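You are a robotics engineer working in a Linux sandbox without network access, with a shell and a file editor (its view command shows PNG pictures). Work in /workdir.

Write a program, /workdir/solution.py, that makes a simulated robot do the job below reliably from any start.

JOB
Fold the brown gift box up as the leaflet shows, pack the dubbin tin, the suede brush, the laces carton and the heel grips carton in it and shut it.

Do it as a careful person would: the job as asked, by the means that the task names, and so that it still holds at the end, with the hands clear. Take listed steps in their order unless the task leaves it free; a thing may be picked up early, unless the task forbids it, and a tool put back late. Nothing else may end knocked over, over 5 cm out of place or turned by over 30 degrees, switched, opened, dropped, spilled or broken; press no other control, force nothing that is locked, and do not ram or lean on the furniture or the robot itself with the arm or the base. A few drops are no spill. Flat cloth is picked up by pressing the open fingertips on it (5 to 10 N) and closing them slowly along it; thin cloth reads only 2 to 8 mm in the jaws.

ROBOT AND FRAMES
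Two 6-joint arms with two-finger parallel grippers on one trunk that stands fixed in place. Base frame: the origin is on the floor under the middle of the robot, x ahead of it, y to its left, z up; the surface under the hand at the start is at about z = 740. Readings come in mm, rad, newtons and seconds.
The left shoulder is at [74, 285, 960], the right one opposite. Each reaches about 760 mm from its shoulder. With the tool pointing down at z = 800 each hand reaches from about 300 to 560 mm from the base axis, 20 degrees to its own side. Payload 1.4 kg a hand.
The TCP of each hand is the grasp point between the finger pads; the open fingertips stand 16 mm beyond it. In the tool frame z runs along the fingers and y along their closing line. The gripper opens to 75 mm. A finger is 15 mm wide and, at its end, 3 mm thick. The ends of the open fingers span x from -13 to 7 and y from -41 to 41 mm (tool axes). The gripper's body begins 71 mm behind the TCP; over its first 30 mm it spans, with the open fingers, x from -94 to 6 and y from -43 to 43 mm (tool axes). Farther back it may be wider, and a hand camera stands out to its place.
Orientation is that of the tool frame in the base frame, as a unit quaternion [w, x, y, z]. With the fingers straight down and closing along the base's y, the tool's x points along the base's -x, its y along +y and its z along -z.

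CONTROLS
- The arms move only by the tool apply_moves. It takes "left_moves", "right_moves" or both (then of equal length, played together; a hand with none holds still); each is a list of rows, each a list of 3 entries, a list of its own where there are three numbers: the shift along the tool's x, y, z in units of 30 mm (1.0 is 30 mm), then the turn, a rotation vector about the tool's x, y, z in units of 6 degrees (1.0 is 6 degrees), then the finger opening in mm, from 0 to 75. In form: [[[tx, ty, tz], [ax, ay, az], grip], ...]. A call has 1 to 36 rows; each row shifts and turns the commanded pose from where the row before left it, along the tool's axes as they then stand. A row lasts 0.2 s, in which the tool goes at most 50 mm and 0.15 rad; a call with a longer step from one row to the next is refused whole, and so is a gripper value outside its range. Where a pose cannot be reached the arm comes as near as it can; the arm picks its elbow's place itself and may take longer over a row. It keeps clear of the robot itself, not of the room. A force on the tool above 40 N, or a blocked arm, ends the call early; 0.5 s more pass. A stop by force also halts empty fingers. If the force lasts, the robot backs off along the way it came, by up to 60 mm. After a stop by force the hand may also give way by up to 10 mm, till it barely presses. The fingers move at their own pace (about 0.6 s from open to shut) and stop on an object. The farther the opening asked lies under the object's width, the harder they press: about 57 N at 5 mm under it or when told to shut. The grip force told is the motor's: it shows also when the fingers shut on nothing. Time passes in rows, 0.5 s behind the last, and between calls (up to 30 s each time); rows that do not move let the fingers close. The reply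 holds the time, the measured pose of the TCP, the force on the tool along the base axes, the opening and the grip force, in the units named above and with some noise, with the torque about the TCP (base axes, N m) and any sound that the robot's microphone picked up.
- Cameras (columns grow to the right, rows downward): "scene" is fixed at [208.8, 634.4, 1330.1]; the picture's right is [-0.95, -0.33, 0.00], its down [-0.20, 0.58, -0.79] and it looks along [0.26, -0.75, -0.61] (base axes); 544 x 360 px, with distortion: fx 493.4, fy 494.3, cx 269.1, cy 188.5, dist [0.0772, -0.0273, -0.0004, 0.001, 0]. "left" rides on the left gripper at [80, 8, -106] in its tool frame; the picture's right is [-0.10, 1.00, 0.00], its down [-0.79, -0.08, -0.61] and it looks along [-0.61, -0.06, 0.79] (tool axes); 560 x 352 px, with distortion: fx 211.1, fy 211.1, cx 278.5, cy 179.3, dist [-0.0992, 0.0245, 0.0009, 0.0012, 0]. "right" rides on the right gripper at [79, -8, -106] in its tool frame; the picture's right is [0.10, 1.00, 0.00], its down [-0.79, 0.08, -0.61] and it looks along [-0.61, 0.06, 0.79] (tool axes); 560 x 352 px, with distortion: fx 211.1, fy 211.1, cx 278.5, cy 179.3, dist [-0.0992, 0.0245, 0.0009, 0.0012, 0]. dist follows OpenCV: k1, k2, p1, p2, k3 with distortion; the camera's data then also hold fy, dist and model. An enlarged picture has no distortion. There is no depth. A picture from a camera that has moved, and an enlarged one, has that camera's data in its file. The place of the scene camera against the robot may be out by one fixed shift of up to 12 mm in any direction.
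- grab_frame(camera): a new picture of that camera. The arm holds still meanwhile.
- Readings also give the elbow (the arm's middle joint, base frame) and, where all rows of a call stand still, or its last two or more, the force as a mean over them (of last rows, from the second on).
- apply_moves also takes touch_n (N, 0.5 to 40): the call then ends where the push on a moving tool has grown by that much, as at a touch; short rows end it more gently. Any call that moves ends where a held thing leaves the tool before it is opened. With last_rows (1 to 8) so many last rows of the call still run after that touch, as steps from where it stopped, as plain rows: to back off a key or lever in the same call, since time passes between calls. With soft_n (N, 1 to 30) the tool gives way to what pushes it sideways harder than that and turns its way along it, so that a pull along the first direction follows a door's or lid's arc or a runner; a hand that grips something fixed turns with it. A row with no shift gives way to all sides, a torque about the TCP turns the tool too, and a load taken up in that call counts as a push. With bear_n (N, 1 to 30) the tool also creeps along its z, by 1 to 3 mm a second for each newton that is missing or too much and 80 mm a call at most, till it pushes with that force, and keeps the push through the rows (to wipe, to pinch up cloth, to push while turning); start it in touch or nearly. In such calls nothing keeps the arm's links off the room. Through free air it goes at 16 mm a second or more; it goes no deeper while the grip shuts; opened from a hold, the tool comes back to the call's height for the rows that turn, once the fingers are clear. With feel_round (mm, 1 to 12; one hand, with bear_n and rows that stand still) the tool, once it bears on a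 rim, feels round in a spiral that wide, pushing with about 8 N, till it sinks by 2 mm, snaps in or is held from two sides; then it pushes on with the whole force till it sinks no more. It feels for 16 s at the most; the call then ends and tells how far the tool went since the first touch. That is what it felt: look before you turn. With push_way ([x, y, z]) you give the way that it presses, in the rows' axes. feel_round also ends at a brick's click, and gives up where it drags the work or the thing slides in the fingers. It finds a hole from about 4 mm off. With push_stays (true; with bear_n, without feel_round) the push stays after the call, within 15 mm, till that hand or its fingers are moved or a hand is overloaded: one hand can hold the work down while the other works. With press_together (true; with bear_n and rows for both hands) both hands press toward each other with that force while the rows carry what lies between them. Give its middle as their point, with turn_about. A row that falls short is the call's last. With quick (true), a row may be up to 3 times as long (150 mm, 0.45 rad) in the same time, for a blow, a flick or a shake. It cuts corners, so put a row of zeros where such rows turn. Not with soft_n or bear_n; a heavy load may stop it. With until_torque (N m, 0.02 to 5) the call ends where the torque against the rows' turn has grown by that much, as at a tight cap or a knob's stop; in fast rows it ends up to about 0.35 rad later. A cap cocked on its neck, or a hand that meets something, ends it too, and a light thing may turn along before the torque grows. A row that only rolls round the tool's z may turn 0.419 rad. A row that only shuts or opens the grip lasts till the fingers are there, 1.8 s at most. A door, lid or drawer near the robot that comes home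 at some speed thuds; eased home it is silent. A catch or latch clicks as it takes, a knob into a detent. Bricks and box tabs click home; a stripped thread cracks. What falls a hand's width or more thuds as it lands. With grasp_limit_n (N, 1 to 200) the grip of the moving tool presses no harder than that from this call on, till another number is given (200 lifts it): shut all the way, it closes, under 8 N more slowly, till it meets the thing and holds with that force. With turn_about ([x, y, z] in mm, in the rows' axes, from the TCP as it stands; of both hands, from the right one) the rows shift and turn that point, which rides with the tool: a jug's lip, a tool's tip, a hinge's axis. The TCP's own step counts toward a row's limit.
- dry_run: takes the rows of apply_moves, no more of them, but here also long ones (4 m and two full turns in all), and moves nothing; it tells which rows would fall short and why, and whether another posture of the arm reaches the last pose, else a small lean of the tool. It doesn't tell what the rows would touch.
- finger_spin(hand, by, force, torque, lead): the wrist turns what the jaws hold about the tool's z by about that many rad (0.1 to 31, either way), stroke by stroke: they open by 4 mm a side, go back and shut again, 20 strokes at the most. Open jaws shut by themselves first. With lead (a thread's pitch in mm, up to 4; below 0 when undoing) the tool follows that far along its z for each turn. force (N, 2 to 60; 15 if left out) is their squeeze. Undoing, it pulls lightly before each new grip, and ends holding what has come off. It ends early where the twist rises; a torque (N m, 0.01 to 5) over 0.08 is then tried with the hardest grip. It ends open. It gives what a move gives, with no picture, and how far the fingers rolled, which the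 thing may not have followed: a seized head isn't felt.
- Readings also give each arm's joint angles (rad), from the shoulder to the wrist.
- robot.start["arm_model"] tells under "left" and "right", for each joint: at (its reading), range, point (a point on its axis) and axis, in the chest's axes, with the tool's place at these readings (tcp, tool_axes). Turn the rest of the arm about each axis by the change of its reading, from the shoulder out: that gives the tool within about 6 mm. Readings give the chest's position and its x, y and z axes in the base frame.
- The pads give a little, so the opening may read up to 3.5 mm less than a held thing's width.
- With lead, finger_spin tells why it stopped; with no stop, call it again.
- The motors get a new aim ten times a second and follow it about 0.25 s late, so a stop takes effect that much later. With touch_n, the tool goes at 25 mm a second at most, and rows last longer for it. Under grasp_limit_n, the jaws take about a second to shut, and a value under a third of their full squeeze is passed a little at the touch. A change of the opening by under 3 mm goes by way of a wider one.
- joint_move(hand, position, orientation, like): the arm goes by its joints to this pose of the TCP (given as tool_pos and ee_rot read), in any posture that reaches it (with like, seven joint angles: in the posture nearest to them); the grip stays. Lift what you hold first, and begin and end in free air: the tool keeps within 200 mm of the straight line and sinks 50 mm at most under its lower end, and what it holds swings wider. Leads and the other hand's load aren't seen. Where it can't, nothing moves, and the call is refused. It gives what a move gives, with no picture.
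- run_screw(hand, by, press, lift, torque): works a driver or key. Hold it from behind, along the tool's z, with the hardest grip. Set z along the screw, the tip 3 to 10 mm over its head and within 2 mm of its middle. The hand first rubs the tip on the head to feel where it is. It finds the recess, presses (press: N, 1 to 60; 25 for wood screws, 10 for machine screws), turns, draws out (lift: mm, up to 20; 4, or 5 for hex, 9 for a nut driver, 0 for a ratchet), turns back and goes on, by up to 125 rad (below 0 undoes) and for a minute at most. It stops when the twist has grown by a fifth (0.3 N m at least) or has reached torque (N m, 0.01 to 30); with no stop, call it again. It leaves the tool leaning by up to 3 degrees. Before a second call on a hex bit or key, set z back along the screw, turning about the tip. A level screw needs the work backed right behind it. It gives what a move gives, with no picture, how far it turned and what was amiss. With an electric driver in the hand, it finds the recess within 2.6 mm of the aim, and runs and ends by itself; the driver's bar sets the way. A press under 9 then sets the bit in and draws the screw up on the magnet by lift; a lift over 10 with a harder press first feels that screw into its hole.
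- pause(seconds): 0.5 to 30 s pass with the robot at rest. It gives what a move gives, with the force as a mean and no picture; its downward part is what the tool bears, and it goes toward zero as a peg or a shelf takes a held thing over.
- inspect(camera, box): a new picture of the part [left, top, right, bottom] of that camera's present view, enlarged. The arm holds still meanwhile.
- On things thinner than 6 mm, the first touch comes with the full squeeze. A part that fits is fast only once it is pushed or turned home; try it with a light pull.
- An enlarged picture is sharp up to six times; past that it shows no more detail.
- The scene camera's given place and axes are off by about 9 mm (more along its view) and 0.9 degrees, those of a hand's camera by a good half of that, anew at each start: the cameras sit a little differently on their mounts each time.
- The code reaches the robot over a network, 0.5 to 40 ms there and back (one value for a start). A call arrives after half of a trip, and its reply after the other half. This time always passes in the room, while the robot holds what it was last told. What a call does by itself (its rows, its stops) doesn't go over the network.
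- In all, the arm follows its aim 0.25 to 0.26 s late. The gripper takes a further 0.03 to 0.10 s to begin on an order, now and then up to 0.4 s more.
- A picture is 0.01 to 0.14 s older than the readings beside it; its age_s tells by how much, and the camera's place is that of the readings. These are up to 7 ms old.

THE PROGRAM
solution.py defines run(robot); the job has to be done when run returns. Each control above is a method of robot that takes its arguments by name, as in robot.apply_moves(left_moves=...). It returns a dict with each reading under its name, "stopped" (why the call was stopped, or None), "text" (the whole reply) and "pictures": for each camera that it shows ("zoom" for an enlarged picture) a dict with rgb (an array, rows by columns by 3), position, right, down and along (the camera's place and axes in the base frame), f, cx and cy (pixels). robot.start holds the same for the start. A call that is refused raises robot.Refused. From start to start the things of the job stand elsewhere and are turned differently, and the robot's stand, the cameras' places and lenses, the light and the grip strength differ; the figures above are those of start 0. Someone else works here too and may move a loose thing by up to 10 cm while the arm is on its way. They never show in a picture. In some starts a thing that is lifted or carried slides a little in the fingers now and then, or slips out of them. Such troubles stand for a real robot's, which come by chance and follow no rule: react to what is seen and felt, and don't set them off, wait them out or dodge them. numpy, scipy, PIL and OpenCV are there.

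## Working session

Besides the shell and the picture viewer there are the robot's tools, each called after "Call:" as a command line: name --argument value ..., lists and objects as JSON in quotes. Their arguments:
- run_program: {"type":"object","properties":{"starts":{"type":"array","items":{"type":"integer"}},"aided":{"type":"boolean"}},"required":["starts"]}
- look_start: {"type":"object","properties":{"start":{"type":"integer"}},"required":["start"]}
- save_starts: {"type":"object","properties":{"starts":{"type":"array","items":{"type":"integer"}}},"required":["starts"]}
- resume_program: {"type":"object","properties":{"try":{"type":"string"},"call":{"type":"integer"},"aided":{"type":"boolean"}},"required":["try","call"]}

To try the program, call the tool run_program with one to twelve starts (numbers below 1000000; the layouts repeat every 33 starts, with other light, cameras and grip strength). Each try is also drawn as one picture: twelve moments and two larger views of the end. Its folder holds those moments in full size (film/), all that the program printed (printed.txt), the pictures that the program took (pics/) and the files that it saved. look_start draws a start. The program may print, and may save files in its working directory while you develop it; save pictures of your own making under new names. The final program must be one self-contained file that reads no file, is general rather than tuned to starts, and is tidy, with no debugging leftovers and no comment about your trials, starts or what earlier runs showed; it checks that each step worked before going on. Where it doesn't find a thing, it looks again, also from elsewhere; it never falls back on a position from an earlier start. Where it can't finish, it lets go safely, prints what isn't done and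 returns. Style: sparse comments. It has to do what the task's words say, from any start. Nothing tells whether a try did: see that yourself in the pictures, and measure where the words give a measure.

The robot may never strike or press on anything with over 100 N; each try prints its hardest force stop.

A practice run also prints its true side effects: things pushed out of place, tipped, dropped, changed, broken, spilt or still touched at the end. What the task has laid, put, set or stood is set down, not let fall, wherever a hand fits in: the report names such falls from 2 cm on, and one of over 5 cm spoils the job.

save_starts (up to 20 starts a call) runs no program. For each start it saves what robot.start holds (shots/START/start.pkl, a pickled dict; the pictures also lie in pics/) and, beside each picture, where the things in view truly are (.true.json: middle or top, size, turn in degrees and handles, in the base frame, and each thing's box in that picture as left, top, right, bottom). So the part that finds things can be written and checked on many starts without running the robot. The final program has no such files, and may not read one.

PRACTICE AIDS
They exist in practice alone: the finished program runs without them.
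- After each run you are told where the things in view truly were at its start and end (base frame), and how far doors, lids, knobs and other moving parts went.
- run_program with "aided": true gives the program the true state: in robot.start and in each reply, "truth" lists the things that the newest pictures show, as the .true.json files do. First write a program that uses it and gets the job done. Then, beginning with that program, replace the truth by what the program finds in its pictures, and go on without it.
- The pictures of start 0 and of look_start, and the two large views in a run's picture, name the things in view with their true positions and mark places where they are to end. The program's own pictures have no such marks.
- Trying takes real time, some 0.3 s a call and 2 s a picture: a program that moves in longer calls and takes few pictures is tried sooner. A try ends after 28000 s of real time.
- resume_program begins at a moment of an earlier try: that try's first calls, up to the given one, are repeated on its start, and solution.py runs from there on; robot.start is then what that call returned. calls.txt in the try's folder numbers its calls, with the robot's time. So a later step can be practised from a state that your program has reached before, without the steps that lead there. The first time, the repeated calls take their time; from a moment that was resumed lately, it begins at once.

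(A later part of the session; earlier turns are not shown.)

```bash
cd /workdir; cat src/moves.py
```

```text
# ---------------------------------------------------------------- the moves of the folds, in the box frame

FRONT = ["front", "rim", "inner"]


def crease_frame(name, angles=None):
    """x along the crease, y the way its panel lies when flat, z the way it rises."""
    parent, point, axis, _ = PANELS[name]
    a = vec(*axis, 0)
    return panel_pose(parent, angles or {}) @ pose(np.c_[a, np.cross(EZ, a), EZ], (*point, CARD / 2))


def polar(r, deg, aside=0.0):
    """A place r along a panel folded by deg, and that far off its outer face."""
    a = math.radians(deg)
    return vec(r * math.cos(a) + aside * math.sin(a), r * math.sin(a) - aside * math.cos(a))


def tool_at(R, point, at):
    return pose(R, np.asarray(point, float) - R @ at)


def holds(points, force, tilts=(15, 35)):
    """Ways to press the card down with the shut fingertips."""
    out = []
    for point, azimuth, tilt, roll in product(points, range(0, 360, 45), tilts, range(0, 360, 90)):
        R = rot(EZ, azimuth) @ rot(EY, -tilt) @ rot(EZ, roll) @ DOWN
        at = vec(1, 0, TIP) - (5, 2.5, 0) * np.sign(R[2].round(3))
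        out.append(Step(tool_at(R, (*point, CARD), at), 0, force, at))
    return out


class Across:
    """A hand set to a crease, closing across it. Places and forces are (y, z) in the crease's frame."""

    def __init__(self, name, flip, lean, along):
        self.frame, self.flip, self.lean = crease_frame(name) @ pose(p=along * EX), flip, lean
        self.touching = {"front": FRONT, "rim": FRONT}.get(name, [name, *(n for n in FOLDS if PANELS[n][0] == name)])
        self.cost = 0.1 * abs(lean) + 0.02 * abs(along)

    def step(self, place, tilt, grip, finger, force=(0, 0)):
        """finger is how far outward of the jaws' middle the fingertips' line meets the place."""
        at = vec(1 + np.clip(self.lean, -5, 5), self.flip * finger, TIP)
        R = rot(EX, tilt) @ rot(EZ, 90 - 90 * self.flip) @ DOWN @ rot(EY, -self.lean)
        return Step(tool_at(R, (0, *place), at), grip, (0, *force), at).moved(self.frame)


class Pry(Across):
    """Pinching a flat panel between its cut edge and a fingertip behind its crease, and tipping it up."""

    def __init__(self, name, length, *way):
        super().__init__(name, *way)
        self.length, self.wide, self.tilt = length, length + 24, 34 if name == "rim" else 21

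    def astride(self, slant, z, press=0.0, grip=None):
        return self.step((self.wide / 2 - 17, z), slant, grip or self.wide, 0, (0, -press))

    def tipped(self, tilt, span, grip, press=22.0):
        return self.step((self.length - span, CARD / 2), tilt, grip, -span / 2, (0, -press))

    def sample(self):
        return [self.astride(-4, 30), self.astride(-8, 0, 11), self.tipped(self.tilt, self.wide - 10, self.wide)]


class Curl(Across):
    """Creasing a raised panel right over: one fingertip stands on the card, the jaws draw the other across."""

    FOOT = 42

    def __init__(self, name, length, *way):
        super().__init__(name, *way)

    def stand(self, grip, tilt, press, up=0.0):
        return self.step((-self.FOOT, CARD / 2 + up), tilt, grip, -grip / 2, (0, -press))

    def close(self):
        return [self.stand(grip, tilt, 27) for grip, tilt in (
            (70, 2), (64, 3), (58, 5), (52, 7), (47, 10), (43, 13), (39, 16), (35, 18), (31, 19), (27, 19), (23, 19))]

    def sample(self):
        return [self.stand(75, 1, 0, 50), *self.close()[::5]]


class Lever(Across):
    """One fingertip stands on the card behind a crease; the other pad carries the panel's edge round as the hand tilts."""

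    def __init__(self, name, length, tilt, *way):
        super().__init__(name, *way)
        self.length, self.tilt, self.foot = length, tilt, 42.0
        self.squeeze = 12 if name == "flap" else 10
        self.cost += 0.7 * (26 - tilt)

    def edge(self, deg):
        """The panel's edge as seen from the standing fingertip."""
        return polar(self.length, deg, CARD / 2) + (self.foot, -CARD / 2)

    def set_for(self, deg):
        self.foot = min(42, 67 - polar(self.length, deg, CARD / 2)[0])
        return self

    def opening(self, tilt, deg):
        if deg - tilt < 90:
            return self.edge(deg) @ polar(1, tilt)
        return (CARD / 2 + polar(1, deg - 90) @ (self.foot, -CARD / 2)) / math.sin(math.radians(deg - tilt))

    def carried(self, deg, first, tilt):
        """The angle that the panel gets to from deg when the hand tilts from first to tilt."""
        height = self.edge(deg) @ polar(1, first + 90)
        return next((d for d in range(int(deg), int(tilt) + 80) if self.edge(d) @ polar(1, tilt + 90) >= height), 180)

    def stand(self, tilt, span, grip=None, press=0.0, up=0.0):
        return self.step((-self.foot, CARD / 2 + up), tilt, grip or span, -span / 2, (0, -press))

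    def sample(self):
        self.set_for(0)
        first = [self.stand(-4, 75, up=40), self.stand(-6, 75, press=11), self.stand(self.tilt, 58, press=26)]
        self.set_for(90)
        return first + [self.stand(1, 75, up=55), self.stand(self.tilt, 60, press=26), self.stand(self.tilt, 22, press=26)]


class Flat(Across):
    """Raising a panel that lies on the table, with the pad of the outer finger."""

    def __init__(self, name, length, moment, *way):
        super().__init__(name, *way)
        self.length, self.moment = length, moment

    def pad(self, place, force=(0, 0)):
        return self.step(place, -12, 32, 16, force)

    def above(self, z):
        return self.pad((self.length + 7, z))

    def sweep(self):
        n, low, f = self.length, -CARD / 2, self.moment / self.length
        return [self.pad((n + 7, low), (0, -2)), self.pad((n - 2, low), (-1.6 * f, 0)),
                self.pad((0.85 * n, 0.4 * n), (-1.5 * f, 0)), self.pad((0.55 * n, 0.65 * n), (-f, 0))]

    def further(self, k):
        n, f = self.length, self.moment / self.length
        return self.pad((max(0.4 - 0.15 * k, -0.15) * n, 0.68 * n), (-(0.9 + 0.1 * k) * f, 0))

    def back(self):
        return [self.pad((y * self.length, z * self.length)) for y, z in ((0.2, 0.8), (0.55, 0.9), (0.6, 1.6))]

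    def sample(self):
        return [self.above(30), *self.sweep()[1::2], self.further(5)]


class Front(Flat):
    """Raising the front wall and creasing its top over, then rolling the inner wall down between the jaws."""

    def __init__(self, *way):
        super().__init__("front", 88.9, 330, *way)

    @staticmethod
    def on_inner(deg, r=28):
        """A place on the inner wall when that has turned by deg from upright."""
        return polar(6.9, 90 + np.clip(deg - 12, 0, 105)) + (0, 43) + polar(r, 90 + deg, CARD / 2)

    def sweep(self):
        n, low = self.length, -CARD / 2
        return [self.pad((n + 7, low), (0, -2)), self.pad((n - 2, low), (-8, 0)),
                *[self.pad(polar(r, deg), (-f, 0)) for r, deg, f in ((86, 12, 7.5), (82, 28, 6), (79, 45, 5), (77, 62, 4.3), (77, 78, 4.2))],
                *[self.pad(self.on_inner(deg), polar(f, way)) for deg, f, way in (
                    (0, 6, 180), (20, 8.5, 195), (45, 9, 225), (70, 9.5, 255), (95, 10, 270), (115, 10, 272))]]

    def back(self):
        return [self.pad(p) for p in ((-28, 50), (-12, 66), (10, 76), (36, 80), (60, 90))]

    def lead(self, place, force=(0, 0), tilt=-20, grip=48):
        return self.step(place, tilt, grip, -grip / 2, force)

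    def again(self):
        return [self.lead((42, 90)), self.lead((42, 55)), self.lead((16, 55), (-1, 0)), self.lead((-2, 53), (-4, -2)),
                self.lead((-14, 48), (-5.5, -4)), self.lead((-22, 42), (-6, -6), grip=42), self.lead((-27, 36), (-7, -8), grip=32)]

    def tuck(self):
        """The outer finger keeps the front wall up while the jaws draw the inner wall down to it."""
        return [self.lead(place, force, tilt, grip) for place, force, tilt, grip in (
            ((-26, 30), (-6, -9), -16, 28), ((-25, 24), (-5, -14), -10, 27), ((-25, 14), (-4, -22), -4, 27), ((-25, 5), (-3, -24), 0, 27))]

    def sample(self):
        return [self.above(30), *self.sweep()[1::3], *self.again()[::2], self.tuck()[-1]]


class Back(Across):
    """Raising the back wall and the lid, with a fingertip low on the flap's outer face."""

    def __init__(self, *way):
        super().__init__("back", *way)
        self.touching, self.rest = ["back", "lid", "flap"], 0.0

    def at(self, r, deg, inward=0.0, onward=0.0):
        return self.step(polar(r, deg, -4), min(0.2 * deg - 42, -25), 60, 30, polar(-inward, deg, -onward))

    def above(self, z):
        return self.step(polar(199, self.rest, -4) + (0, z), -42, 60, 30)

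    def sweep(self):
        return [self.at(190, self.rest - 0.5), self.at(172, self.rest - 0.3, 5),
                *[self.at(172, deg, 5, 2.2) for deg in np.arange(103, self.rest, -4)[::-1]]]

    def back(self):
        return [self.at(170, 95, 2, 1), *[self.at(r, deg) for r, deg in ((170, 85), (172, 72), (176, 60), (190, 48), (205, 50))]]

    def sample(self):
        return [self.above(30), *self.sweep()[1::6], self.sweep()[-1], self.back()[-1]]


def on_lid(deg, s, aside=CARD / 2, back=90):
    """A place on the lid when that is open by deg, in the frame of the back wall's crease."""
    return polar(43, back) + polar(s, 180 - deg, aside)


class Shut(Across):
    """Pushing the lid over with the leading fingertip; the rear one then backs the back wall."""

    def __init__(self, *way):
        super().__init__("back", *way)
        self.touching = FOLDS

    def lead(self, back, deg, s, push=0.0, inward=0.0):
        return self.step(on_lid(deg, s, CARD / 2 + 1, back), -42, 72, -37.5, polar(-inward, 180 - deg, -push))

    def sweep(self, rest):
        return [self.lead(rest - 14, 194 - rest, 150), self.lead(rest - 9, 189 - rest, 105), *[self.lead(*at) for at in (
            (60, 118, 98, 0.5), (73, 103, 76, 1.5, 0.5), (84, 88, 60, 2.8, 1), (90, 76, 57, 4.2, 1.3), (90, 62, 57, 5, 1),
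            (90, 47, 57, 5.3, 0.5), (90, 33, 57, 5.5))]]

    def claw(self, deg, down, forward, back=90):
        """down bears on the lid; forward, beyond the first newton or two, on the back wall."""
        place, rear = on_lid(deg, 57 - 0.3 * (32 - deg), CARD / 2 + 1, back), forward ** 2 / (forward ** 2 + down ** 2 + 1)
        grip = min((CARD / 2 + polar(30, back)[0] - place[0]) / math.cos(math.radians(42)) - 2, 72)
        return self.step(place + polar(grip * rear, -42), -42, grip, grip * (rear - 0.5) - 1.5, (-forward, -down))

    def press(self, down):
        return self.step(on_lid(1, 52, CARD / 2 + 1), -32, 70, -36.5, (0, -down))

    def sample(self):
        return [*self.sweep(47)[::2], self.claw(32, 0, 13, 86), self.press(15)]


class Tuck(Across):
    """Holding the box by its rim; then, with a fingertip on the flap, bending that in and bringing the lid down."""

    def __init__(self, *way):
        super().__init__("back", *way)
        self.touching, self.rest = FOLDS, 54.0

    def rim(self, up=0.0, press=0.0):
        return self.step((-131.5 - up / 2, 44.5 + up), 35, 0, 2, (press / 4, -press))

    def flap(self, deg, bent, share=1.0, off=0.0):
        """share is how much of the lid's spring this fingertip bears."""
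        t = np.clip((bent - self.rest) / (100 - self.rest), 0, 1)
        r, along = 25 - 2 * t, 180 - deg + bent
        normal = min(5.3 * (bent - self.rest), 300) / r * (off == 0)
        drag = (280 * share - normal * (r + polar(125, bent)[0])) / polar(125, bent)[1]
        place = on_lid(deg, 125, 0, 90 - 4 * t) + polar(r, along, CARD / 2 + off)
        return self.step(place, 35, 0, 1 - 3.5 * t, polar(drag, along, -normal))

    def land(self):
        return [self.flap(deg, self.rest + more, share) for deg, more, share in ((46, 0, 0), (34, 0, 0), (30, 5, 0.4), (28, 12, 1))]

    def bend(self):
        return [self.flap(*at) for at in ((26, 80), (24.5, 93), (23, 104), (17, 104), (10, 101))]

    def leave(self):
        return [self.flap(12, 96, 0, 1), self.flap(15, 95, 0, 10), self.flap(22, 95, 0, 35)]

    def sample(self):
        return [self.rim(40), self.rim(0, 20), *self.land()[::3], *self.bend()[2::2], self.leave()[-1]]


class Handle(Across):
    """Pinching an upright side."""

    def __init__(self, side, *way):
        super().__init__(("side", side), *way)
        self.touching = [("side", side)]

    def at(self, z, grip):
        return self.step((0, z), 0, grip, 0)


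class Ear:
    """Pinching an ear of an upright side and turning it round with the wrist, from one angle to another."""

    def __init__(self, name, flip, lean, first, last):
        self.frame, self.flip, self.lean = crease_frame(name, {("side", name[1]): 87}), flip, lean
        self.radius = (54.5 if name[0] == "front ear" else 49.5) - 17 + 2 * flip
        self.first, self.last, self.touching = first, last, [name, ("side", name[1])]
        self.cost = 0.1 * abs(lean) + 0.04 * first + 0.15 * (140 - last)

    def at(self, deg, grip, up=0.0):
        out, along = (self.frame[:3, 1:3] @ polar(1, a) for a in (deg, max(deg, self.first)))
        R = rot(EZ, heading(along * self.flip) + 180) @ DOWN @ rot(EY, -self.lean)
        radius = self.radius - 0.12 * max(self.first - deg, 0)
        return Step(tool_at(R, self.frame[:3, 3] + radius * out + up * EZ, vec(1, 0, TIP)), grip)

    def above(self, z):
        return self.at(-4, 36 + 0.6 * self.first, z)

    def close(self):
        return [self.at(-4 + (self.first + 4) * t, 6 + (30 + 0.6 * self.first) * (1 - t)) for t in (0.2, 0.4, 0.6, 0.8, 1)]

    def sweep(self):
        return [self.at(deg, 0) for deg in np.arange(self.last, self.first, -7)[::-1]]

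    def sample(self):
        return [self.above(40), *[self.at(deg, 3) for deg in np.linspace(self.first, self.last, 5)]]


class Grasp:
    """Taking an item across its width; steps are in the item's frame."""

    def __init__(self, name, yaw, lean):
        _, self.width, height = ITEMS[name][0]
        R = rot(EZ, yaw) @ DOWN @ rot(EY, -lean)
        self.yaw, self.lean, self.cost = yaw, lean, 0.12 * abs(lean)
        self.point = vec(-2, 0, 8)
        self.T = tool_at(R, (0, 0, max(height - 11, 12) + abs(lean) / 15), self.point)

    def at(self, up, spare, press=0.0):
        return Step(pose(p=up * EZ) @ self.T, np.clip(self.width + spare, 0, 75), (0, 0, -press), self.point)


def grasps(name):
    return [Grasp(name, yaw, lean) for yaw in (0, 180) for lean in (0, -12, 15, -25, 30, -38, 45)]


def box_path(start, end, step=10.0):
    """Places of the box on its way, turning about the blank's middle, at most step degrees or 3 steps in mm apart."""
    turn = (end[2] - start[2] + 200) % 360 - 200
    a, b = (vec(*p[:2]) + polar(55, p[2]) for p in (start, end))
    n = math.ceil(max(abs(turn), np.linalg.norm(b - a) / 3, 1) / step)
    return [vec(*(a + t * (b - a) - polar(55, start[2] + t * turn)), wrap(start[2] + t * turn)) for t in np.linspace(0, 1, n + 1)]


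def across(kind, alongs, *args):
    return [kind(*args, flip, lean, along) for flip in (1, -1) for lean in (0, 10, 20, 30, -10) for along in alongs]


def pry_moves(name, move=Pry):
    kind, s = name if isinstance(name, tuple) else (name, 0)
    if kind == "front":
        return across(Pry, (0, -18, 18), "rim", 45.9)
    return across(move, *{"side": ((0, -35, 35), name, 41.1), "wing": ((11 * s, -5 * s, 27 * s), name, 33.8),
                         "flap": ((0, -45, 45), name, 34)}[kind])


def lever_moves(name):
    kind, s = name if isinstance(name, tuple) else (name, 0)
    length, alongs = {"side": (41.1, (0, -35, 35)), "wing": (33.8, (11 * s, -5 * s, 27 * s)), "flap": (34, (0, -45, 45))}[kind]
    return [way for tilt in (26, 21) for way in across(Lever, alongs, name, length, tilt)]


def fold_moves(name):
    """The ways to make a fold, and the ways for the other hand to hold the card meanwhile."""
    kind, s = name if isinstance(name, tuple) else (name, 0)
    if kind == "back":
        return across(Back, (0, -40, 40)), holds(product((-12, 3), (-40, 0, 40)), (3, 0, -20), (22, 32))
    if kind == "front":
        return across(Front, (0, -18, 18)), holds(product((15, 45), (-50, 0, 50)), (-4, 0, -24))
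    ways = [Ear(name, *way) for way in product((1, -1), (-15, 0, 15, 30), (0, 25, 45), (140, 120))]
    far = (-130, -90) if kind == "back ear" else (110, 200)
    return ways, holds([*product((-35, 35), (-50 * s, 0)), *product(far, (-60, 0, 60))], (0, 0, -12))


def choose_one(arms, box, ways, room):
    """The best of the ways for one hand with the box at that pose: (merit, hand, way), or None."""
    tried = [(Trial(arms[hand], [s.moved(box) for s in way.sample()], room, way.touching).merit, hand, way)
             for hand in HANDS for way in ways]
    return max(((m - way.cost, hand, way) for m, hand, way in tried if m > 0), key=lambda t: t[0], default=None)


def choose(arms, box, ways, held, room, later=None):
    """The best pair of a way and a hold with the box at that pose: (merit, hand, way, hold), or None."""
    best = None
    for hand in HANDS:
        tried = [(Trial(arms[hand], [s.moved(box) for s in way.keys], room, way.touching), way) for way in ways]
        tried = sorted((t for t in tried if t[0].merit > 0), key=lambda t: t[1].cost - t[0].merit)[:6]
        holders = [(Trial(arms[OTHER[hand]], [s.moved(box)], later or room, []), s) for s in held if tried]
        for trial, way in tried:
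            for other, hold in holders:
                if other.merit > 0 and (best is None or min(trial.merit, other.merit) - way.cost > best[0]):
                    room_between = trial.beside(other)
                    value = min(trial.merit, other.merit, room_between / 2) - way.cost
                    if room_between > 0 and (best is None or value > best[0]):
                        best = value, hand, way, hold
    return best
```

```bash
cd /workdir; cat src/job.py; cat tmp/e.py tmp/head.py
```

```text
# ---------------------------------------------------------------- the job

class Job:
    def __init__(self, robot):
        self.robot, self.rig = robot, Rig(robot)
        self.world = None
        self.blocks = []

    def room(self, box=None):
        return Room(self.world.box if box is None else box, self.world.angles, self.blocks)

    def route(self, hand, goal):
        arm, room = self.rig.arm[hand], self.room()
        other = hull_at(OTHER[hand], self.rig.arm[OTHER[hand]].goal)

        def clearance(step):
            P = hull_at(hand, step)
            return min(room.clearance(P), apart(P, other) - 20)

        first = Step(arm.goal.T, goal.grip)
        need = min(25, room.clearance(hull_at(hand, first)), room.clearance(hull_at(hand, goal))) - 1
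        best = min(need, 4), None
        for up, down in ((0, 0), (40, 0), (0, 40), (40, 40), (90, 40), (40, 90), (90, 90), (160, 160), (230, 230)):
            a, b = Step(raised(hand, first.T, up), goal.grip), Step(raised(hand, goal.T, down), goal.grip)
            path = by_joints(hand, first, a)[:99 * up] + by_joints(hand, a, b)[:-1] + [b][:down] + by_joints(hand, b, goal)
            if min(arm.room(s.T) for s in path) < 0:
                continue
            clear = min(map(clearance, path))
            if clear >= best[0]:
                best = clear, path
            if clear >= need:
                break
        return best[1]

    def travel(self, hand, goal):
        path = self.route(hand, goal)
        if path is None:
            aside = self.route(OTHER[hand], rest_step(OTHER[hand]))
            if aside:
                self.rig.play(**{OTHER[hand]: aside})
                path = self.route(hand, goal)
        if path is None:
            raise Trouble(f"no free way for the {hand} hand")
        self.rig.play(**{hand: path})

    def rest(self, hand):
        if gap(self.rig.arm[hand].goal.T, rest_step(hand).T)[0] > 30:
            self.travel(hand, rest_step(hand))

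    def do(self, hand, *steps, speed=8.0, turn=6.0, **options):
        """Plays steps that are given in the box frame."""
        return self.rig.play(**{hand: self.rig.line(hand, *(s.moved(self.world.box) for s in steps), speed=speed, turn=turn)}, **options)

    def look(self, hand):
        if not self.world.look(hand):
            raise Trouble("the box is not where it was")

    def shift_box(self, place):
        """Takes the box by an upright side and slides it to that place, with new holds as needed."""
        W, rig = self.world, self.rig
        for _ in range(7):
            path = box_path(W.place, place)
            if np.linalg.norm(W.place[:2] - place[:2]) < 12 and abs(wrap(W.place[2] - place[2])) < 4:
                return
            boxes = [W.box_at(p) for p in path]
            rooms = [self.room(b) for b in boxes]
            best = 0, None
            for s, hand in product((1, -1), HANDS):
                for way in across(Handle, (0, -30, 30), s) if W.angles["side", s] > 60 else ():
                    merits = [Trial(rig.arm[hand], [way.at(z, 40).moved(W.box) for z in (20, 70)], rooms[0], way.touching).merit]
                    while merits[-1] > 0 and len(merits) <= len(boxes):
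                        k = len(merits) - 1
                        merits.append(Trial(rig.arm[hand], [way.at(z, 40).moved(boxes[k]) for z in (20, 70)], rooms[k], way.touching).merit)
                    good = [m for m in merits if m > 0]
                    if len(good) > 2 and 6 * len(good) + min(good) - way.cost > best[0]:
                        best = 6 * len(good) + min(good) - way.cost, (hand, way, path[len(good) - 2])
            if best[1] is None:
                break
            hand, way, end = best[1]
            print("shift", hand, way.frame[:3, 3], way.flip, way.lean, end)
            self.rest(OTHER[hand])
            self.travel(hand, way.at(70, 40).moved(W.box))
            self.look(hand)
            self.do(hand, way.at(20, 40), speed=15)
            rig.settle(hand, 3)
            rig.grip(hand, 0, 25)
            rig.play(**{hand: [way.at(20, 0).moved(W.box_at(p)) for p in box_path(W.place, end, 3)]})
            rig.settle(hand, 3)
            W.moved_to(inv(way.at(20, 0).T), rig.arm[hand].true())
            rig.grip(hand, 40, 200)
            self.do(hand, way.at(70, 40), speed=15)
            self.look(hand)
        raise Trouble("the box does not get to its place")

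    def take_places(self, name):
        W, rig = self.world, self.rig
        ways, held = fold_moves(name)
        for way in ways:
            way.keys = way.sample()
        later = Room(W.box, {**W.angles, "back": 92, "lid": 14}, self.blocks) if name == "back" else None
        best = choose(rig.arm, W.box, ways, held, self.room(), later)
        if best is None:
            raise Trouble(f"no way to reach the {name}")
        merit, hand, way, hold = best
        other = OTHER[hand]
        print("way", name, hand, round(merit, 1), {k: v for k, v in way.__dict__.items() if k in ("flip", "lean", "first", "last")}, move_pts(hold.T, hold.at), hold.T[:3, 2])
        self.travel(hand, way.above(45).moved(W.box))
        self.look(hand)
        self.travel(other, hold.slack(45).moved(W.box))
        self.do(other, hold.slack(2), hold, speed=12)
        return hand, way, hold

    def let_go(self, hand, hold):
        self.do(OTHER[hand], hold.slack(), hold.slack(60), speed=15)

    def pry(self, name):
        """Leaves a gap under the panel's edge."""
        W, rig = self.world, self.rig
        best = choose_one(rig.arm, W.box, pry_moves(name), self.room())
        if best is None:
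            raise Trouble(f"no way to reach the {name}")
        _, hand, way = best
        print("pry", name, best[:2], way.flip, way.lean, way.frame[:3, 3])
        arm, slant = rig.arm[hand], -2.5
        self.rest(OTHER[hand])
        self.travel(hand, way.astride(slant, 50).moved(W.box))
        self.look(hand)
        for _ in range(6):
            self.do(hand, way.astride(slant, 18), speed=12)
            self.look(hand)
            self.do(hand, way.astride(slant, 9), speed=5)
            rig.settle(hand)
            self.do(hand, way.astride(slant, 0), way.astride(slant, 0, 11), speed=3)
            before = arm.true()[:3, 3]
            self.do(hand, *[way.astride(slant, 0, 11, way.length + 3)] * 5, grasp_limit_n=10)
            span, outward = arm.width, (arm.true()[:3, 3] - before) @ (W.box @ way.frame)[:3, 1]
            print("   slant", slant, "span", round(span - way.length, 1), "outward", round(outward, 1), rig.last[hand + "_grip_force"])
            held = False
            if span > way.length + 5:
                self.do(hand, way.astride(slant, 0, 22, span - 5), *[way.tipped(t, span, span - 5 - max(t, 0) / 5) for t in (-1, 2, *range(5, way.tilt, 4), way.tilt, way.tilt)],
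                        grasp_limit_n=16)
                self.mark(hand, "tipped")
                held = rig.last[hand + "_grip_force"] > 3
                self.do(hand, way.tipped(6, span, span - 6, 12), *[way.tipped(6, span, way.wide, 2)] * 2)
            else:
                self.do(hand, *[way.astride(slant, 0, 2)] * 2)
            self.do(hand, way.astride(0, 22), speed=10)
            W.loosen(4, 2)
            if held:
                W.expect("rim" if name == "front" else name, 9, 3)
                return
            slant += 2 if span <= way.length + 5 and outward > 0 else -1.7
        raise Trouble(f"the {name} does not come up")

    def lift_off(self, hand, up):
        """Takes the load off a pressed fingertip where it has got to, so that it does not drag the card."""
        arm = self.rig.arm[hand]
        off = (move_pts(arm.true(), arm.goal.at) - move_pts(arm.goal.T, arm.goal.at)) * (1, 1, 0)
        here = arm.goal.moved(pose(p=0.6 * off))
        self.rig.go(hand, here.slack(), here.slack(up), speed=12)

    def lever(self, hand, way, rest, slant, goal, wait):
        """One hold on a panel that stands at rest degrees. Tells how the fingertips slid if it was missed."""
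        rig, arm, flat = self.rig, self.rig.arm[hand], rest < 8
        first, press, low = (slant, 11, 0) if flat else (0, 24, way.edge(rest)[1] / 2)
        self.do(hand, way.stand(first, 75, up=17 + low), speed=12)
        if flat:
            self.look(hand)
        self.do(hand, way.stand(first, 75, up=8 + low), speed=5)
        rig.settle(hand, 1.0)
        self.do(hand, way.stand(first, 75), way.stand(first, 75, press=press), speed=4)
        before, meets = arm.true()[:3, 3], way.opening(first, rest)
        self.do(hand, *[way.stand(first, 75 if flat else meets, meets - 26, press)] * 5, grasp_limit_n=10)
        span, outward = arm.width, (arm.true()[:3, 3] - before) @ (self.world.box @ way.frame)[:3, 1]
        print("   rest", round(rest), "foot", round(way.foot), "slant", slant, "span", round(span - meets, 1), "outward", round(outward, 1), rig.last[hand + "_grip_force"])
        if span < meets - 22:
            self.do(hand, *[way.stand(first, 75, press=press / 2)] * 3, grasp_limit_n=200)
            return outward
        way.foot += min(span + 2.5 - meets, 0) if flat else 0
        shut = way.opening(way.tilt, goal if way.foot > 35 else min(goal, 105))
        tilts = [*np.arange(first + 2, way.tilt, 3.5), *[way.tilt] * 5]
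        steps = [way.stand(t, max(way.opening(t, min(way.carried(rest, first, t), goal)) - 3, shut), shut, 26) for t in tilts]
        if flat:
            self.do(hand, way.stand(first, span, span - 6, 24), *steps[:4], grasp_limit_n=15)
        self.do(hand, *steps[4 * flat:], grasp_limit_n=way.squeeze)
        print("   most", way.carried(rest, first, way.tilt), "w", round(arm.width, 1), "shut", round(shut, 1))
        self.mark(hand, "tipped")
        if way.foot > 35 and arm.width < way.opening(way.tilt, min(goal, 108)) + 2:
            self.do(hand, *[way.stand(way.tilt, shut, press=26)] * 4, grasp_limit_n=200)
            self.mark(hand, "curled")
        else:
            wait = 4
        self.robot.pause(seconds=wait)
        self.do(hand, *[way.stand(t, w, press=22) for t, w in zip(np.linspace(way.tilt, 4, 6), np.linspace(min(arm.width + 8, 75), 75, 6))],
                grasp_limit_n=200)
        return 0

    def fold_up(self, name, least, goal, wait):
        """Levers a side, a wing or the flap up, hold by hold, till it stays at the least angle."""
        W, slant = self.world, -2.0
        best = choose_one(self.rig.arm, W.box, lever_moves(name), self.room())
        if best is None:
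            raise Trouble(f"no way to reach the {name}")
        _, hand, way = best
        print("lever", name, best[:2], way.flip, way.lean, way.tilt, way.frame[:3, 3])
        self.rest(OTHER[hand])
        self.travel(hand, way.set_for(0).stand(slant, 75, up=55).moved(W.box))
        for _ in range(12):
            self.look(hand)
            rest = W.angles[name]
            if rest > least:
                return
            outward = self.lever(hand, way.set_for(rest), rest, slant, goal, wait)
            self.lift_off(hand, 55)
            W.loosen(3, 1.5)
            W.expect(name, 0.57 * (min(way.carried(rest, 0, way.tilt), goal) - 9), 8)
            slant += 2 if outward > 0 else -1.7
        raise Trouble(f"the {name} does not come up")

    def tip(self, hand, way):
        """Where the working fingertip is, in the crease's frame."""
        arm = self.rig.arm[hand]
        return move_pts(inv(self.world.box @ way.frame) @ arm.true(), arm.goal.at)[1:]

    def fold_flat(self, name):
        self.pry(name)
        hand, way, hold = self.take_places(name)
        self.do(hand, way.above(15), speed=15)
        self.look(hand)
        self.do(hand, way.above(6), speed=5)
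        self.rig.settle(hand)
        self.do(hand, *way.sweep(), speed=5)
        for k in range(10):
            self.do(hand, way.further(k))
            print("   tip", self.tip(hand, way))
            if self.tip(hand, way)[0] < -3:
                break
        self.mark(hand, "up")
        self.robot.pause(seconds=3)
        self.do(hand, *way.back(), speed=10)
        self.let_go(hand, hold)
        self.world.expect(name, 55, 8)
        self.look(hand)

    def curl(self, name, wait):
        W, rig = self.world, self.rig
        best = choose_one(rig.arm, W.box, pry_moves(name, Curl), self.room())
        if best is None:
            raise Trouble(f"no way to reach the {name}")
        _, hand, way = best
        print("curl", name, best[:2], way.flip, way.lean, way.frame[:3, 3])
        self.rest(OTHER[hand])
        self.travel(hand, way.stand(75, 1, 0, 50).moved(W.box))
        self.look(hand)
        self.do(hand, way.stand(75, 1, 0, 38), speed=8)
        rig.settle(hand, 1.5)
        self.do(hand, way.stand(75, 1, 0, 0), way.stand(75, 1, 27), grasp_limit_n=200)
        self.mark(hand, "stand")
        steps = way.close()
        for part in (steps[:5], steps[5:9], steps[9:]):
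            self.do(hand, *part, part[-1])
            self.mark(hand, "curl")
        self.robot.pause(seconds=wait)
        self.mark(hand, "held")
        self.do(hand, *[way.stand(g, t, 20) for g, t in ((30, 18), (38, 15), (46, 10), (54, 5), (60, 2))], way.stand(60, 2, 0), way.stand(60, 2, 0, 60), speed=12)
        W.loosen(3, 1.5)
        W.expect(name, 86, 5)
        self.look(hand)
        self.mark(hand, "done")

    def fold_ear(self, name):
        hand, way, hold = self.take_places(name)
        self.do(hand, way.above(25), speed=15)
        self.look(hand)
        self.do(hand, way.above(0), speed=8)
        self.rig.settle(hand, 2)
        self.do(hand, *way.close(), grasp_limit_n=200)
        self.do(hand, *way.sweep(), way.sweep()[-1], turn=8, grasp_limit_n=25)
        self.mark(hand, "end")
        self.robot.pause(seconds=10)
        self.do(hand, *[way.at(deg, 0) for deg in np.linspace(way.last, 82, 7)], *[way.at(80, 28)] * 3, way.at(80, 28, 45), turn=8)
        self.let_go(hand, hold)
        self.world.expect(name, 85, 8)
        self.look(hand)

    def fold_front(self):
        hand, way, hold = self.take_places("front")
        self.do(hand, way.above(15), speed=15)
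        self.look(hand)
        self.do(hand, way.above(6), speed=5)
        self.rig.settle(hand)
        steps = way.sweep()
        for part in (steps[:4], steps[4:8], steps[8:10], steps[10:]):
            self.do(hand, *part, speed=6)
            self.mark(hand, "sweep")
        self.robot.pause(seconds=10)
        self.do(hand, *way.back(), speed=12)
        self.mark(hand, "back")
        self.taken = hand, way.flip, way.lean, way.frame[1, 3], hold.__dict__

    def roll_front(self):
        hand, flip, lean, along, h = self.taken
        way, hold = Front(flip, lean, along), Step(**h)
        self.do(hand, *way.again(), speed=7)
        steps = way.tuck()
        self.do(hand, *steps, steps[-1], speed=4)
        self.mark(hand, "tuck")
        self.do(hand, way.step((-12, 6), 0, 27, 0, (-3, 0)), *[way.step((-3.5, 7), 0, 0, 0, (0, 0))] * 8, grasp_limit_n=25)
        self.mark(hand, "squeeze 25")
        self.do(hand, *[way.step((-3.5, 7), 0, 0, 0)] * 5, grasp_limit_n=200)
        self.mark(hand, "squeeze 50")
        self.do(hand, *[way.step((-3.5, 7), 0, 0, 0)] * 5, grasp_limit_n=12)
        self.mark(hand, "relax")
        self.do(hand, *[way.step((-3.5, 5), 0, 0, 0, (0, -24))] * 3)
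        self.mark(hand, "down")
        self.do(hand, *[way.step((-3.5, 5), 0, 0, 0, (0, -24))] * 3, grasp_limit_n=8)
        self.mark(hand, "down")
        self.do(hand, *[way.step((-3.5, 7), 0, 0, 0)] * 5, grasp_limit_n=4)
        self.mark(hand, "relax")
        self.do(hand, *[way.step((-3.5, 7), 0, 12, 0)] * 5, grasp_limit_n=200)
        self.mark(hand, "12")
        self.do(hand, *[way.step((-3.5, 18), 0, 30, 0)] * 3, way.step((-3.5, 70), 0, 30, 0))
        self.let_go(hand, hold)
        for name in ("front", "rim", "inner"):
            self.world.expect(name, 90, 3)
        self.look(hand)
        self.mark(hand, "done")

    def fold_back(self):
        hand, way, hold = self.take_places("back")
        self.do(hand, way.above(12), speed=10)
        self.rig.settle(hand, 1.5)
        steps = way.sweep()
        for part in (steps[:2], steps[2:8], steps[8:15], steps[15:22], steps[22:]):
            self.do(hand, *part, speed=7)
            self.mark(hand, "sweep")
        self.robot.pause(seconds=15)
        self.do(hand, *way.back(), speed=15)
        self.let_go(hand, hold)
        self.world.expect("back", 52, 5)
        self.world.expect("lid", 3, 5)
        self.look(hand)
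        self.mark(hand, "done")
def sides(J):
    for s in(-1,1): J.fold_flat(('side',s))
def ears(J):
    for n in(('front ear',1),('front ear',-1),('back ear',-1),('back ear',1)): J.fold_ear(n)
def turn(J): J.shift_box(vec(390,-10,-90))
STAGES=[('start',truth_start),('sides',sides),('ears',ears),('turn',turn)]
STAGES+=[('pry',lambda J:J.pry('front')),('front',lambda J:J.fold_front()),('roll',lambda J:J.roll_front())]
def seat(J):
    hand, flip, lean, along, h = J.taken
    way=Front(flip,lean,along)
    J.do(hand,way.step((-5.5,56),0,0,0),way.step((-5.5,52),0,0,0)); J.rig.settle(hand)
    for f in (8,16,24,32):
        J.do(hand,*[way.step((-5.5,45),0,0,0,(0,-f))]*3,speed=3); J.mark(hand,f'press {f}')
    J.do(hand,way.step((-5.5,45),0,0,0),way.step((-5.5,90),0,0,0)); J.mark(hand,'up')
STAGES+=[('seat',seat)]
def true_items(J):
    seen={}
    for c in('scene',):
        for t in J.robot.grab_frame(camera=c)['truth']:
            if t['name'] in('dubbin tin','suede brush','laces carton','heel grips carton'): seen[t['name']]=t
    print({k:(t['centre'],t['yaw']) for k,t in seen.items()})
    J.blocks=[(pose(rot(EZ,t['yaw']),t['centre']),np.array([-.5,.5])[:,None]*t['size']) for t in seen.values()]
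def turn2(J):
    true_items(J); J.shift_box(vec(440,0,-110)); true_items(J)
def wing1(J): J.fold_flat(('wing',1)); J.curl(('wing',1),25)
STAGES+=[('turn2',turn2),('wing1',wing1),('wing2',lambda J:(J.fold_flat(('wing',-1)),J.curl(('wing',-1),25))),('flap',lambda J:J.fold_flat('flap')),('back',lambda J:J.fold_back())]
STAGES=STAGES[:10]+[('wing2',lambda J:J.fold_up(('wing',-1),84,150,22)),('flap',lambda J:J.fold_up('flap',48,105,5))]
STAGES+=[('back',lambda J:J.fold_back())]
def pick(J,kind,hand):
    W=J.world; room=Room(W.box,{**W.angles,'back':90,'lid':90,'flap':90},J.blocks)
    ways=[(Trial(J.rig.arm[hand],[s.moved(W.box) for s in w.sample()],room,w.touching).merit-w.cost,w) for w in across(kind,(0,))]
    m,w=max(ways,key=lambda t:t[0]); print(kind.__name__,m,w.flip,w.lean); return w
def both(J,left,right):
    B=J.world.box; J.rig.play(left=[s.moved(B) for s in left],right=[s.moved(B) for s in right])
def fine(steps,n=3):
    return [x.toward(y,(i+1)/n) for x,y in zip(steps,steps[1:]) for i in range(n)]
def sole(name):
    l,w,h=ITEMS[name][0]
    return np.array([(x,y,0) for x in np.linspace(-l/2,l/2,7) for y in (-w/2,w/2)])
def carry_route(J,hand,name,g,A,B,room):
    arm=J.rig.arm[hand]; other=hull_at(OTHER[hand],J.rig.arm[OTHER[hand]].goal)
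    for up,via in [(u,v) for u in (66,105,145,190) for v in (None,(60,-150),(60,150),(150,-160),(150,160))]:
        keys=[g.at(up,-75).moved(T) for T in (A,B)]
        if via:
            M=blend(A,B,.6); M[:2,3]=move_pts(J.world.box,(*via,0))[:2]; keys.insert(1,g.at(up,-75).moved(M))
        path=[keys[0]]
        for a,b in zip(keys,keys[1:]):
            n=math.ceil(max(gap(a.T,b.T)[0]/18,gap(a.T,b.T)[1]/6,1)); path+=[a.toward(b,(i+1)/n) for i in range(n)]
        if min(arm.room(s.T) for s in path)<0.02: continue
        hulls=[hull(hand,joints_for(hand,s.T)[0],g.width) for s in path]
        c=min(min(room.clearance(P),apart(P,other)-20,room.distances(move_pts(s.T@inv(g.T),sole(name))).min()) for P,s in zip(hulls,path))
        if c>12: print('carry',up,via,round(c)); return path
def pack(J):
    W,rig=J.world,J.rig
    T={t['name']:t for t in J.robot.grab_frame(camera='scene')['truth']}
    items={n:lying((*T[n]['centre'][:2],T[n]['yaw'])) for n in ITEMS if n in T}
    for b,n in zip(J.blocks,[n for n in ITEMS]): pass
    items.setdefault('heel grips carton',lying((277,-295,24))); items.setdefault('laces carton',lying((446,-321,80)))
    items.setdefault('suede brush',lying((327,188,8))); items.setdefault('dubbin tin',lying((432,230,20)))
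    for name in ITEMS:
        J.blocks=[block(n,t) for n,t in items.items() if n!=name]; room=J.room()
        best=None; spot=W.box@lying(ITEMS[name][1],CARD)
        for hand in HANDS:
            for g in grasps(name):
                m2=Trial(rig.arm[hand],[g.at(z,6).moved(spot) for z in (0,66)],room,['base']).merit
                for turn in range(0,360,30) if name=='dubbin tin' else (0,):
                    A=items[name]@pose(rot(EZ,turn))
                    m1=Trial(rig.arm[hand],[g.at(z,26).moved(A) for z in (0,66)],room,[]).merit
                    for flip in (0,180):
                        B=spot@pose(rot(EZ,flip)); m2=Trial(rig.arm[hand],[g.at(z,6).moved(B) for z in (0,66)],room,['base']).merit+2 if m1>0 else 0
                        v=min(m1,m2)-g.cost-gap(A,B)[1]/60
                        if min(m1,m2)>0 and (best is None or v>best[0]): best=v,hand,g,A,B
        v,hand,g,A,B=best; print(name,hand,round(v,1),g.yaw,g.lean,round(gap(A,B)[1]))
        J.rest(OTHER[hand]); J.travel(hand,g.at(66,40).moved(A)); J.look(hand)
        rig.go(hand,g.at(28,26).moved(A),speed=12); rig.settle(hand,1.5); rig.go(hand,g.at(0,26).moved(A),speed=8); rig.settle(hand,2)
        rig.grip(hand,0,30); J.mark(hand,'gripped')
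        rig.go(hand,g.at(66,-75).moved(A),speed=12); J.mark(hand,'lifted')
        rig.play(**{hand:carry_route(J,hand,name,g,A,B,room)}); rel=inv(W.box)@B
        J.look(hand); J.do(hand,g.at(40,-75).moved(rel),speed=8); rig.settle(hand,1.2)
        J.do(hand,g.at(8,-75).moved(rel),speed=8); rig.settle(hand,1.2); J.do(hand,g.at(-2,-75).moved(rel),g.at(-2,-75,2).moved(rel),speed=4); J.mark(hand,'down')
        J.do(hand,*[g.at(0,7).moved(rel)]*3,grasp_limit_n=200); J.do(hand,g.at(66,7).moved(rel),speed=10)
        r=J.robot.grab_frame(camera=hand)
        for t in r['truth']:
            if t['name']==name: print('   lies',move_pts(inv(W.box),t['centre']),wrap(t['yaw']-W.place[2]),t['tilt'])
        items[name]=W.box@rel
    J.blocks=[]; J.rest(hand); zoom(J)
def shut(J):
    W,rig=J.world,J.rig; R,L='right','left'
    a,b=pick(J,Shut,R),pick(J,Tuck,L); J.ways=a.flip,a.lean,b.flip,b.lean
    J.travel(L,b.rim(50).moved(W.box)); J.look(L)
    J.do(L,b.rim(20),speed=10); J.look(L)
    J.do(L,b.rim(7),speed=6); rig.settle(L); J.do(L,b.rim(),b.rim(0,20),speed=3); J.mark(L,'rim')
    st=a.sweep(W.angles['back'])
    J.travel(R,st[0].moved(W.box)); J.look(R); J.do(R,st[1]); rig.settle(R,2)
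    for part in (st[2:4],st[4:6],st[6:8],st[8:]):
        J.do(R,*part,speed=6); J.mark(R,'sweep')
    J.do(R,a.claw(32,6,1.5),a.claw(32,6,1.5)); J.mark(R,'claw')
def tuck(J):
    W,rig=J.world,J.rig; R,L='right','left'
    a,b=Shut(*J.ways[:2],0),Tuck(*J.ways[2:],0)
    J.lift_off(L,8); J.do(L,b.step((-165,70),35,0,0),b.flap(40,54,0,45),speed=12); J.look(L)
    b.rest=W.angles['flap']; land,bend=b.land(),b.bend()
    J.do(L,land[0],speed=10); rig.settle(L,1); J.mark(L,'above')
    J.do(L,land[1],speed=4); J.mark(L,'near')
    rs=[a.claw(32,d,1.5) for d in (6,3.5,0)]
    both(J,fine(land[1:]),fine(rs)); J.mark(L,'landed')
    ls=land[-1:]+bend; rs=rs[-1:]+[a.claw(32,0,s.force[0]+1,87) for s in bend]
    both(J,fine(ls[:3]),fine(rs[:3])); J.mark(L,'bend')
    both(J,fine(ls[2:4]),fine(rs[2:4])); J.mark(L,'bend'); J.mark(R,'backing')
    both(J,fine(ls[3:]),fine(rs[3:])); J.mark(L,'lower')
    both(J,fine(ls[-1:]+b.leave(),4),fine([rs[-1],a.claw(12,4,2,87),a.press(12),a.press(15)],4)); J.mark(L,'off'); J.mark(R,'press')
    J.robot.pause(seconds=15)
    J.lift_off(R,40); J.mark(R,'done'); zoom(J)
STAGES+=[('pack',pack)]
import sys,glob,os,pickle,copy,traceback; sys.path.insert(0,'/workdir')
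from dev import *
TN={'front':'front wall','rim':'wall top','inner':'inner wall','back':'back wall','lid':'lid','flap':'lid flap'}
for _s,_n in((1,'left'),(-1,'right')):
    TN['side',_s]=_n+' side'; TN['front ear',_s]=_n+' front ear'; TN['back ear',_s]=_n+' back ear'; TN['wing',_s]=_n+' lid wing'
USE_TRUTH=True
def take_truth(W,r):
    T={t['name']:t for t in r.get('truth') or []}
    for k,n in TN.items():
        t=T.get('brown gift box '+n)
        if t: W.expect(k,t['now'],0)
    B=true_box(T.values(),pose,rot,EZ)
    if B is not None:
        W.mean[24:27]=B[0,3],B[1,3],heading(B[:3,0]); W.cov[24:27]=0; W.cov[:,24:27]=0; W.cov[24:27,24:27]=np.diag([1,1,.3])
_pic=World.picture
def _picture(W,hand):
    v=_pic(W,hand)
    W.rig.robot.meta[W.rig.robot.n]=dict(mean=W.mean.copy(),cov=W.cov.copy(),mount=W.rig.arm[hand].mount,travel=W.rig.arm[hand].travel.copy())
    if USE_TRUTH: take_truth(W,W.reply)
    return v
World.picture=_picture
_look=World.look
def _lk(W,hand,*a,**k):
    ok=_look(W,hand,*a,**k); print(W.rig.robot.n,'look',hand,ok,f'q={W.fit.quality:.2f} n={W.fit.count}',tsum(W.reply)); return ok or USE_TRUTH
World.look=_lk
def mark(J,h,tag='',cam=None,box=None):
    rig=J.rig; a=rig.arm[h]; W=J.world; snd=[l for l in rig.last['text'].split('\n') if 'sound' in l.lower() or 'click' in l.lower()]
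    r=rig.robot.inspect(camera=cam or h,box=list(box)) if box else rig.robot.grab_frame(camera=cam or h)
    T=inv(W.box)@a.true(); G=inv(W.box)@a.goal.T
    print(rig.robot.n,tag,'at',move_pts(T,a.goal.at),'err',move_pts(T,a.goal.at)-move_pts(G,a.goal.at),'F',a.force@W.box[:3,:3],'w',a.width,rig.last[h+'_grip_force'],tsum(r),*snd)
Job.mark=mark
def zoom(J,p=(0,0,20),half=90):
    v=View(J.scene0); c=v.pixels(move_pts(J.world.box,p)); c=np.clip(c,(half,half*.66),v.size-(half,half*.66))
    J.robot.inspect(camera='scene',box=[int(c[0]-half),int(c[1]-half*.66),int(c[0]+half),int(c[1]+half*.66)])
def ckpt(J,name):
    r=J.robot; r.pause(seconds=0.5); J.rig.note(r.log[-1][2])
    W={k:v for k,v in J.world.__dict__.items() if k not in('rig','fit','view','reply','seen')}
    arms={h:{**a.__dict__,'goal':a.goal.__dict__} for h,a in J.rig.arm.items()}
    j={k:v for k,v in J.__dict__.items() if k not in('robot','rig','world')}
    os.makedirs('/workdir/ck',exist_ok=True)
    pickle.dump((name,r.n,W,arms,j),open(f"ck_{name}_{r.n}_{J.rig.last['clock']:.1f}.pkl",'wb')); print('CKPT',name,'call',r.n)
def restore(J):
    fs=sorted(glob.glob(f"/workdir/runs/*/ck_*_{J.robot.start['clock']:.1f}.pkl"),key=os.path.getmtime)
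    mid=None
    if not fs:
        fs=glob.glob(MID[0]); mid=pickle.load(open(MID[1],'rb'))[MID[2]][3]
    name,n,W,arms,j=pickle.load(open(fs[-1],'rb')); J.robot.n=n; J.robot.n0=n
    J.world=World.__new__(World); J.world.__dict__.update(W); J.world.rig=J.rig; J.__dict__.update(j)
    for h,a in arms.items():
        g=Step(np.eye(4),0); g.__dict__.update(a['goal']); J.rig.arm[h].__dict__.update({**a,'goal':g})
    if mid:
        for h,(aim,T,qg,way) in mid.items():
            a=J.rig.arm[h]; a.aim,a.q_goal,a.way=aim,qg,way; a.goal=Step(T,a.goal.grip); a.update(J.robot.start)
    print('resumed',name,n); return name
def run(robot):
    robot=Logged(robot); J=Job(robot); rig=J.rig
    robot.extra=lambda:{h:(a.aim.copy(),a.goal.T.copy(),a.q_goal.copy(),a.way.copy()) for h,a in rig.arm.items()}
    try:
        done=restore(J) if robot.start['clock']>0.01 else None
        if done is None: J.scene0=robot.start['pictures']['scene']
        names=[n for n,_ in STAGES]
        for n,f in STAGES[names.index(done)+1 if done else 0:]:
            f(J); ckpt(J,n)
    except Trouble as e:
        print('TROUBLE',e, traceback.format_exc().split('\n')[-9:-2:2])
        for c in('scene','left','right'): print(tsum(robot.grab_frame(camera=c)))
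    finally: robot.save()
def truth_start(J):
    B=true_box(J.robot.start['truth'],pose,rot,EZ)
    J.world=World(J.rig,(B[0,3],B[1,3],heading(B[:3,0])),(2,2,1))
    for t in J.robot.start['truth']:
        if t['name'] in('dubbin tin','suede brush','laces carton','heel grips carton'):
            J.blocks.append((pose(rot(EZ,t['yaw']),t['centre']),np.array([-.5,.5])[:,None]*t['size']))
    for h in HANDS:
        J.rest(OTHER[h]); J.travel(h,Step(J.world.box@pose(DOWN,(-20,70*SIDE[h],130)),75)); J.look(h)
def tool(R,p,at=(0,0,TIP)):
    return pose(R,np.array(p,float)-R@np.array(at,float))
def dry(J,h,poses):
    A=J.rig.arm[h].aim; rows=[]
    for T in poses:
        D=inv(A)@T; rows.append([(D[:3,3]/30).tolist(),(np.degrees(logr(D[:3,:3]))/6).tolist(),60]); A=T
    return J.robot.dry_run(**{h+'_moves':rows})
```

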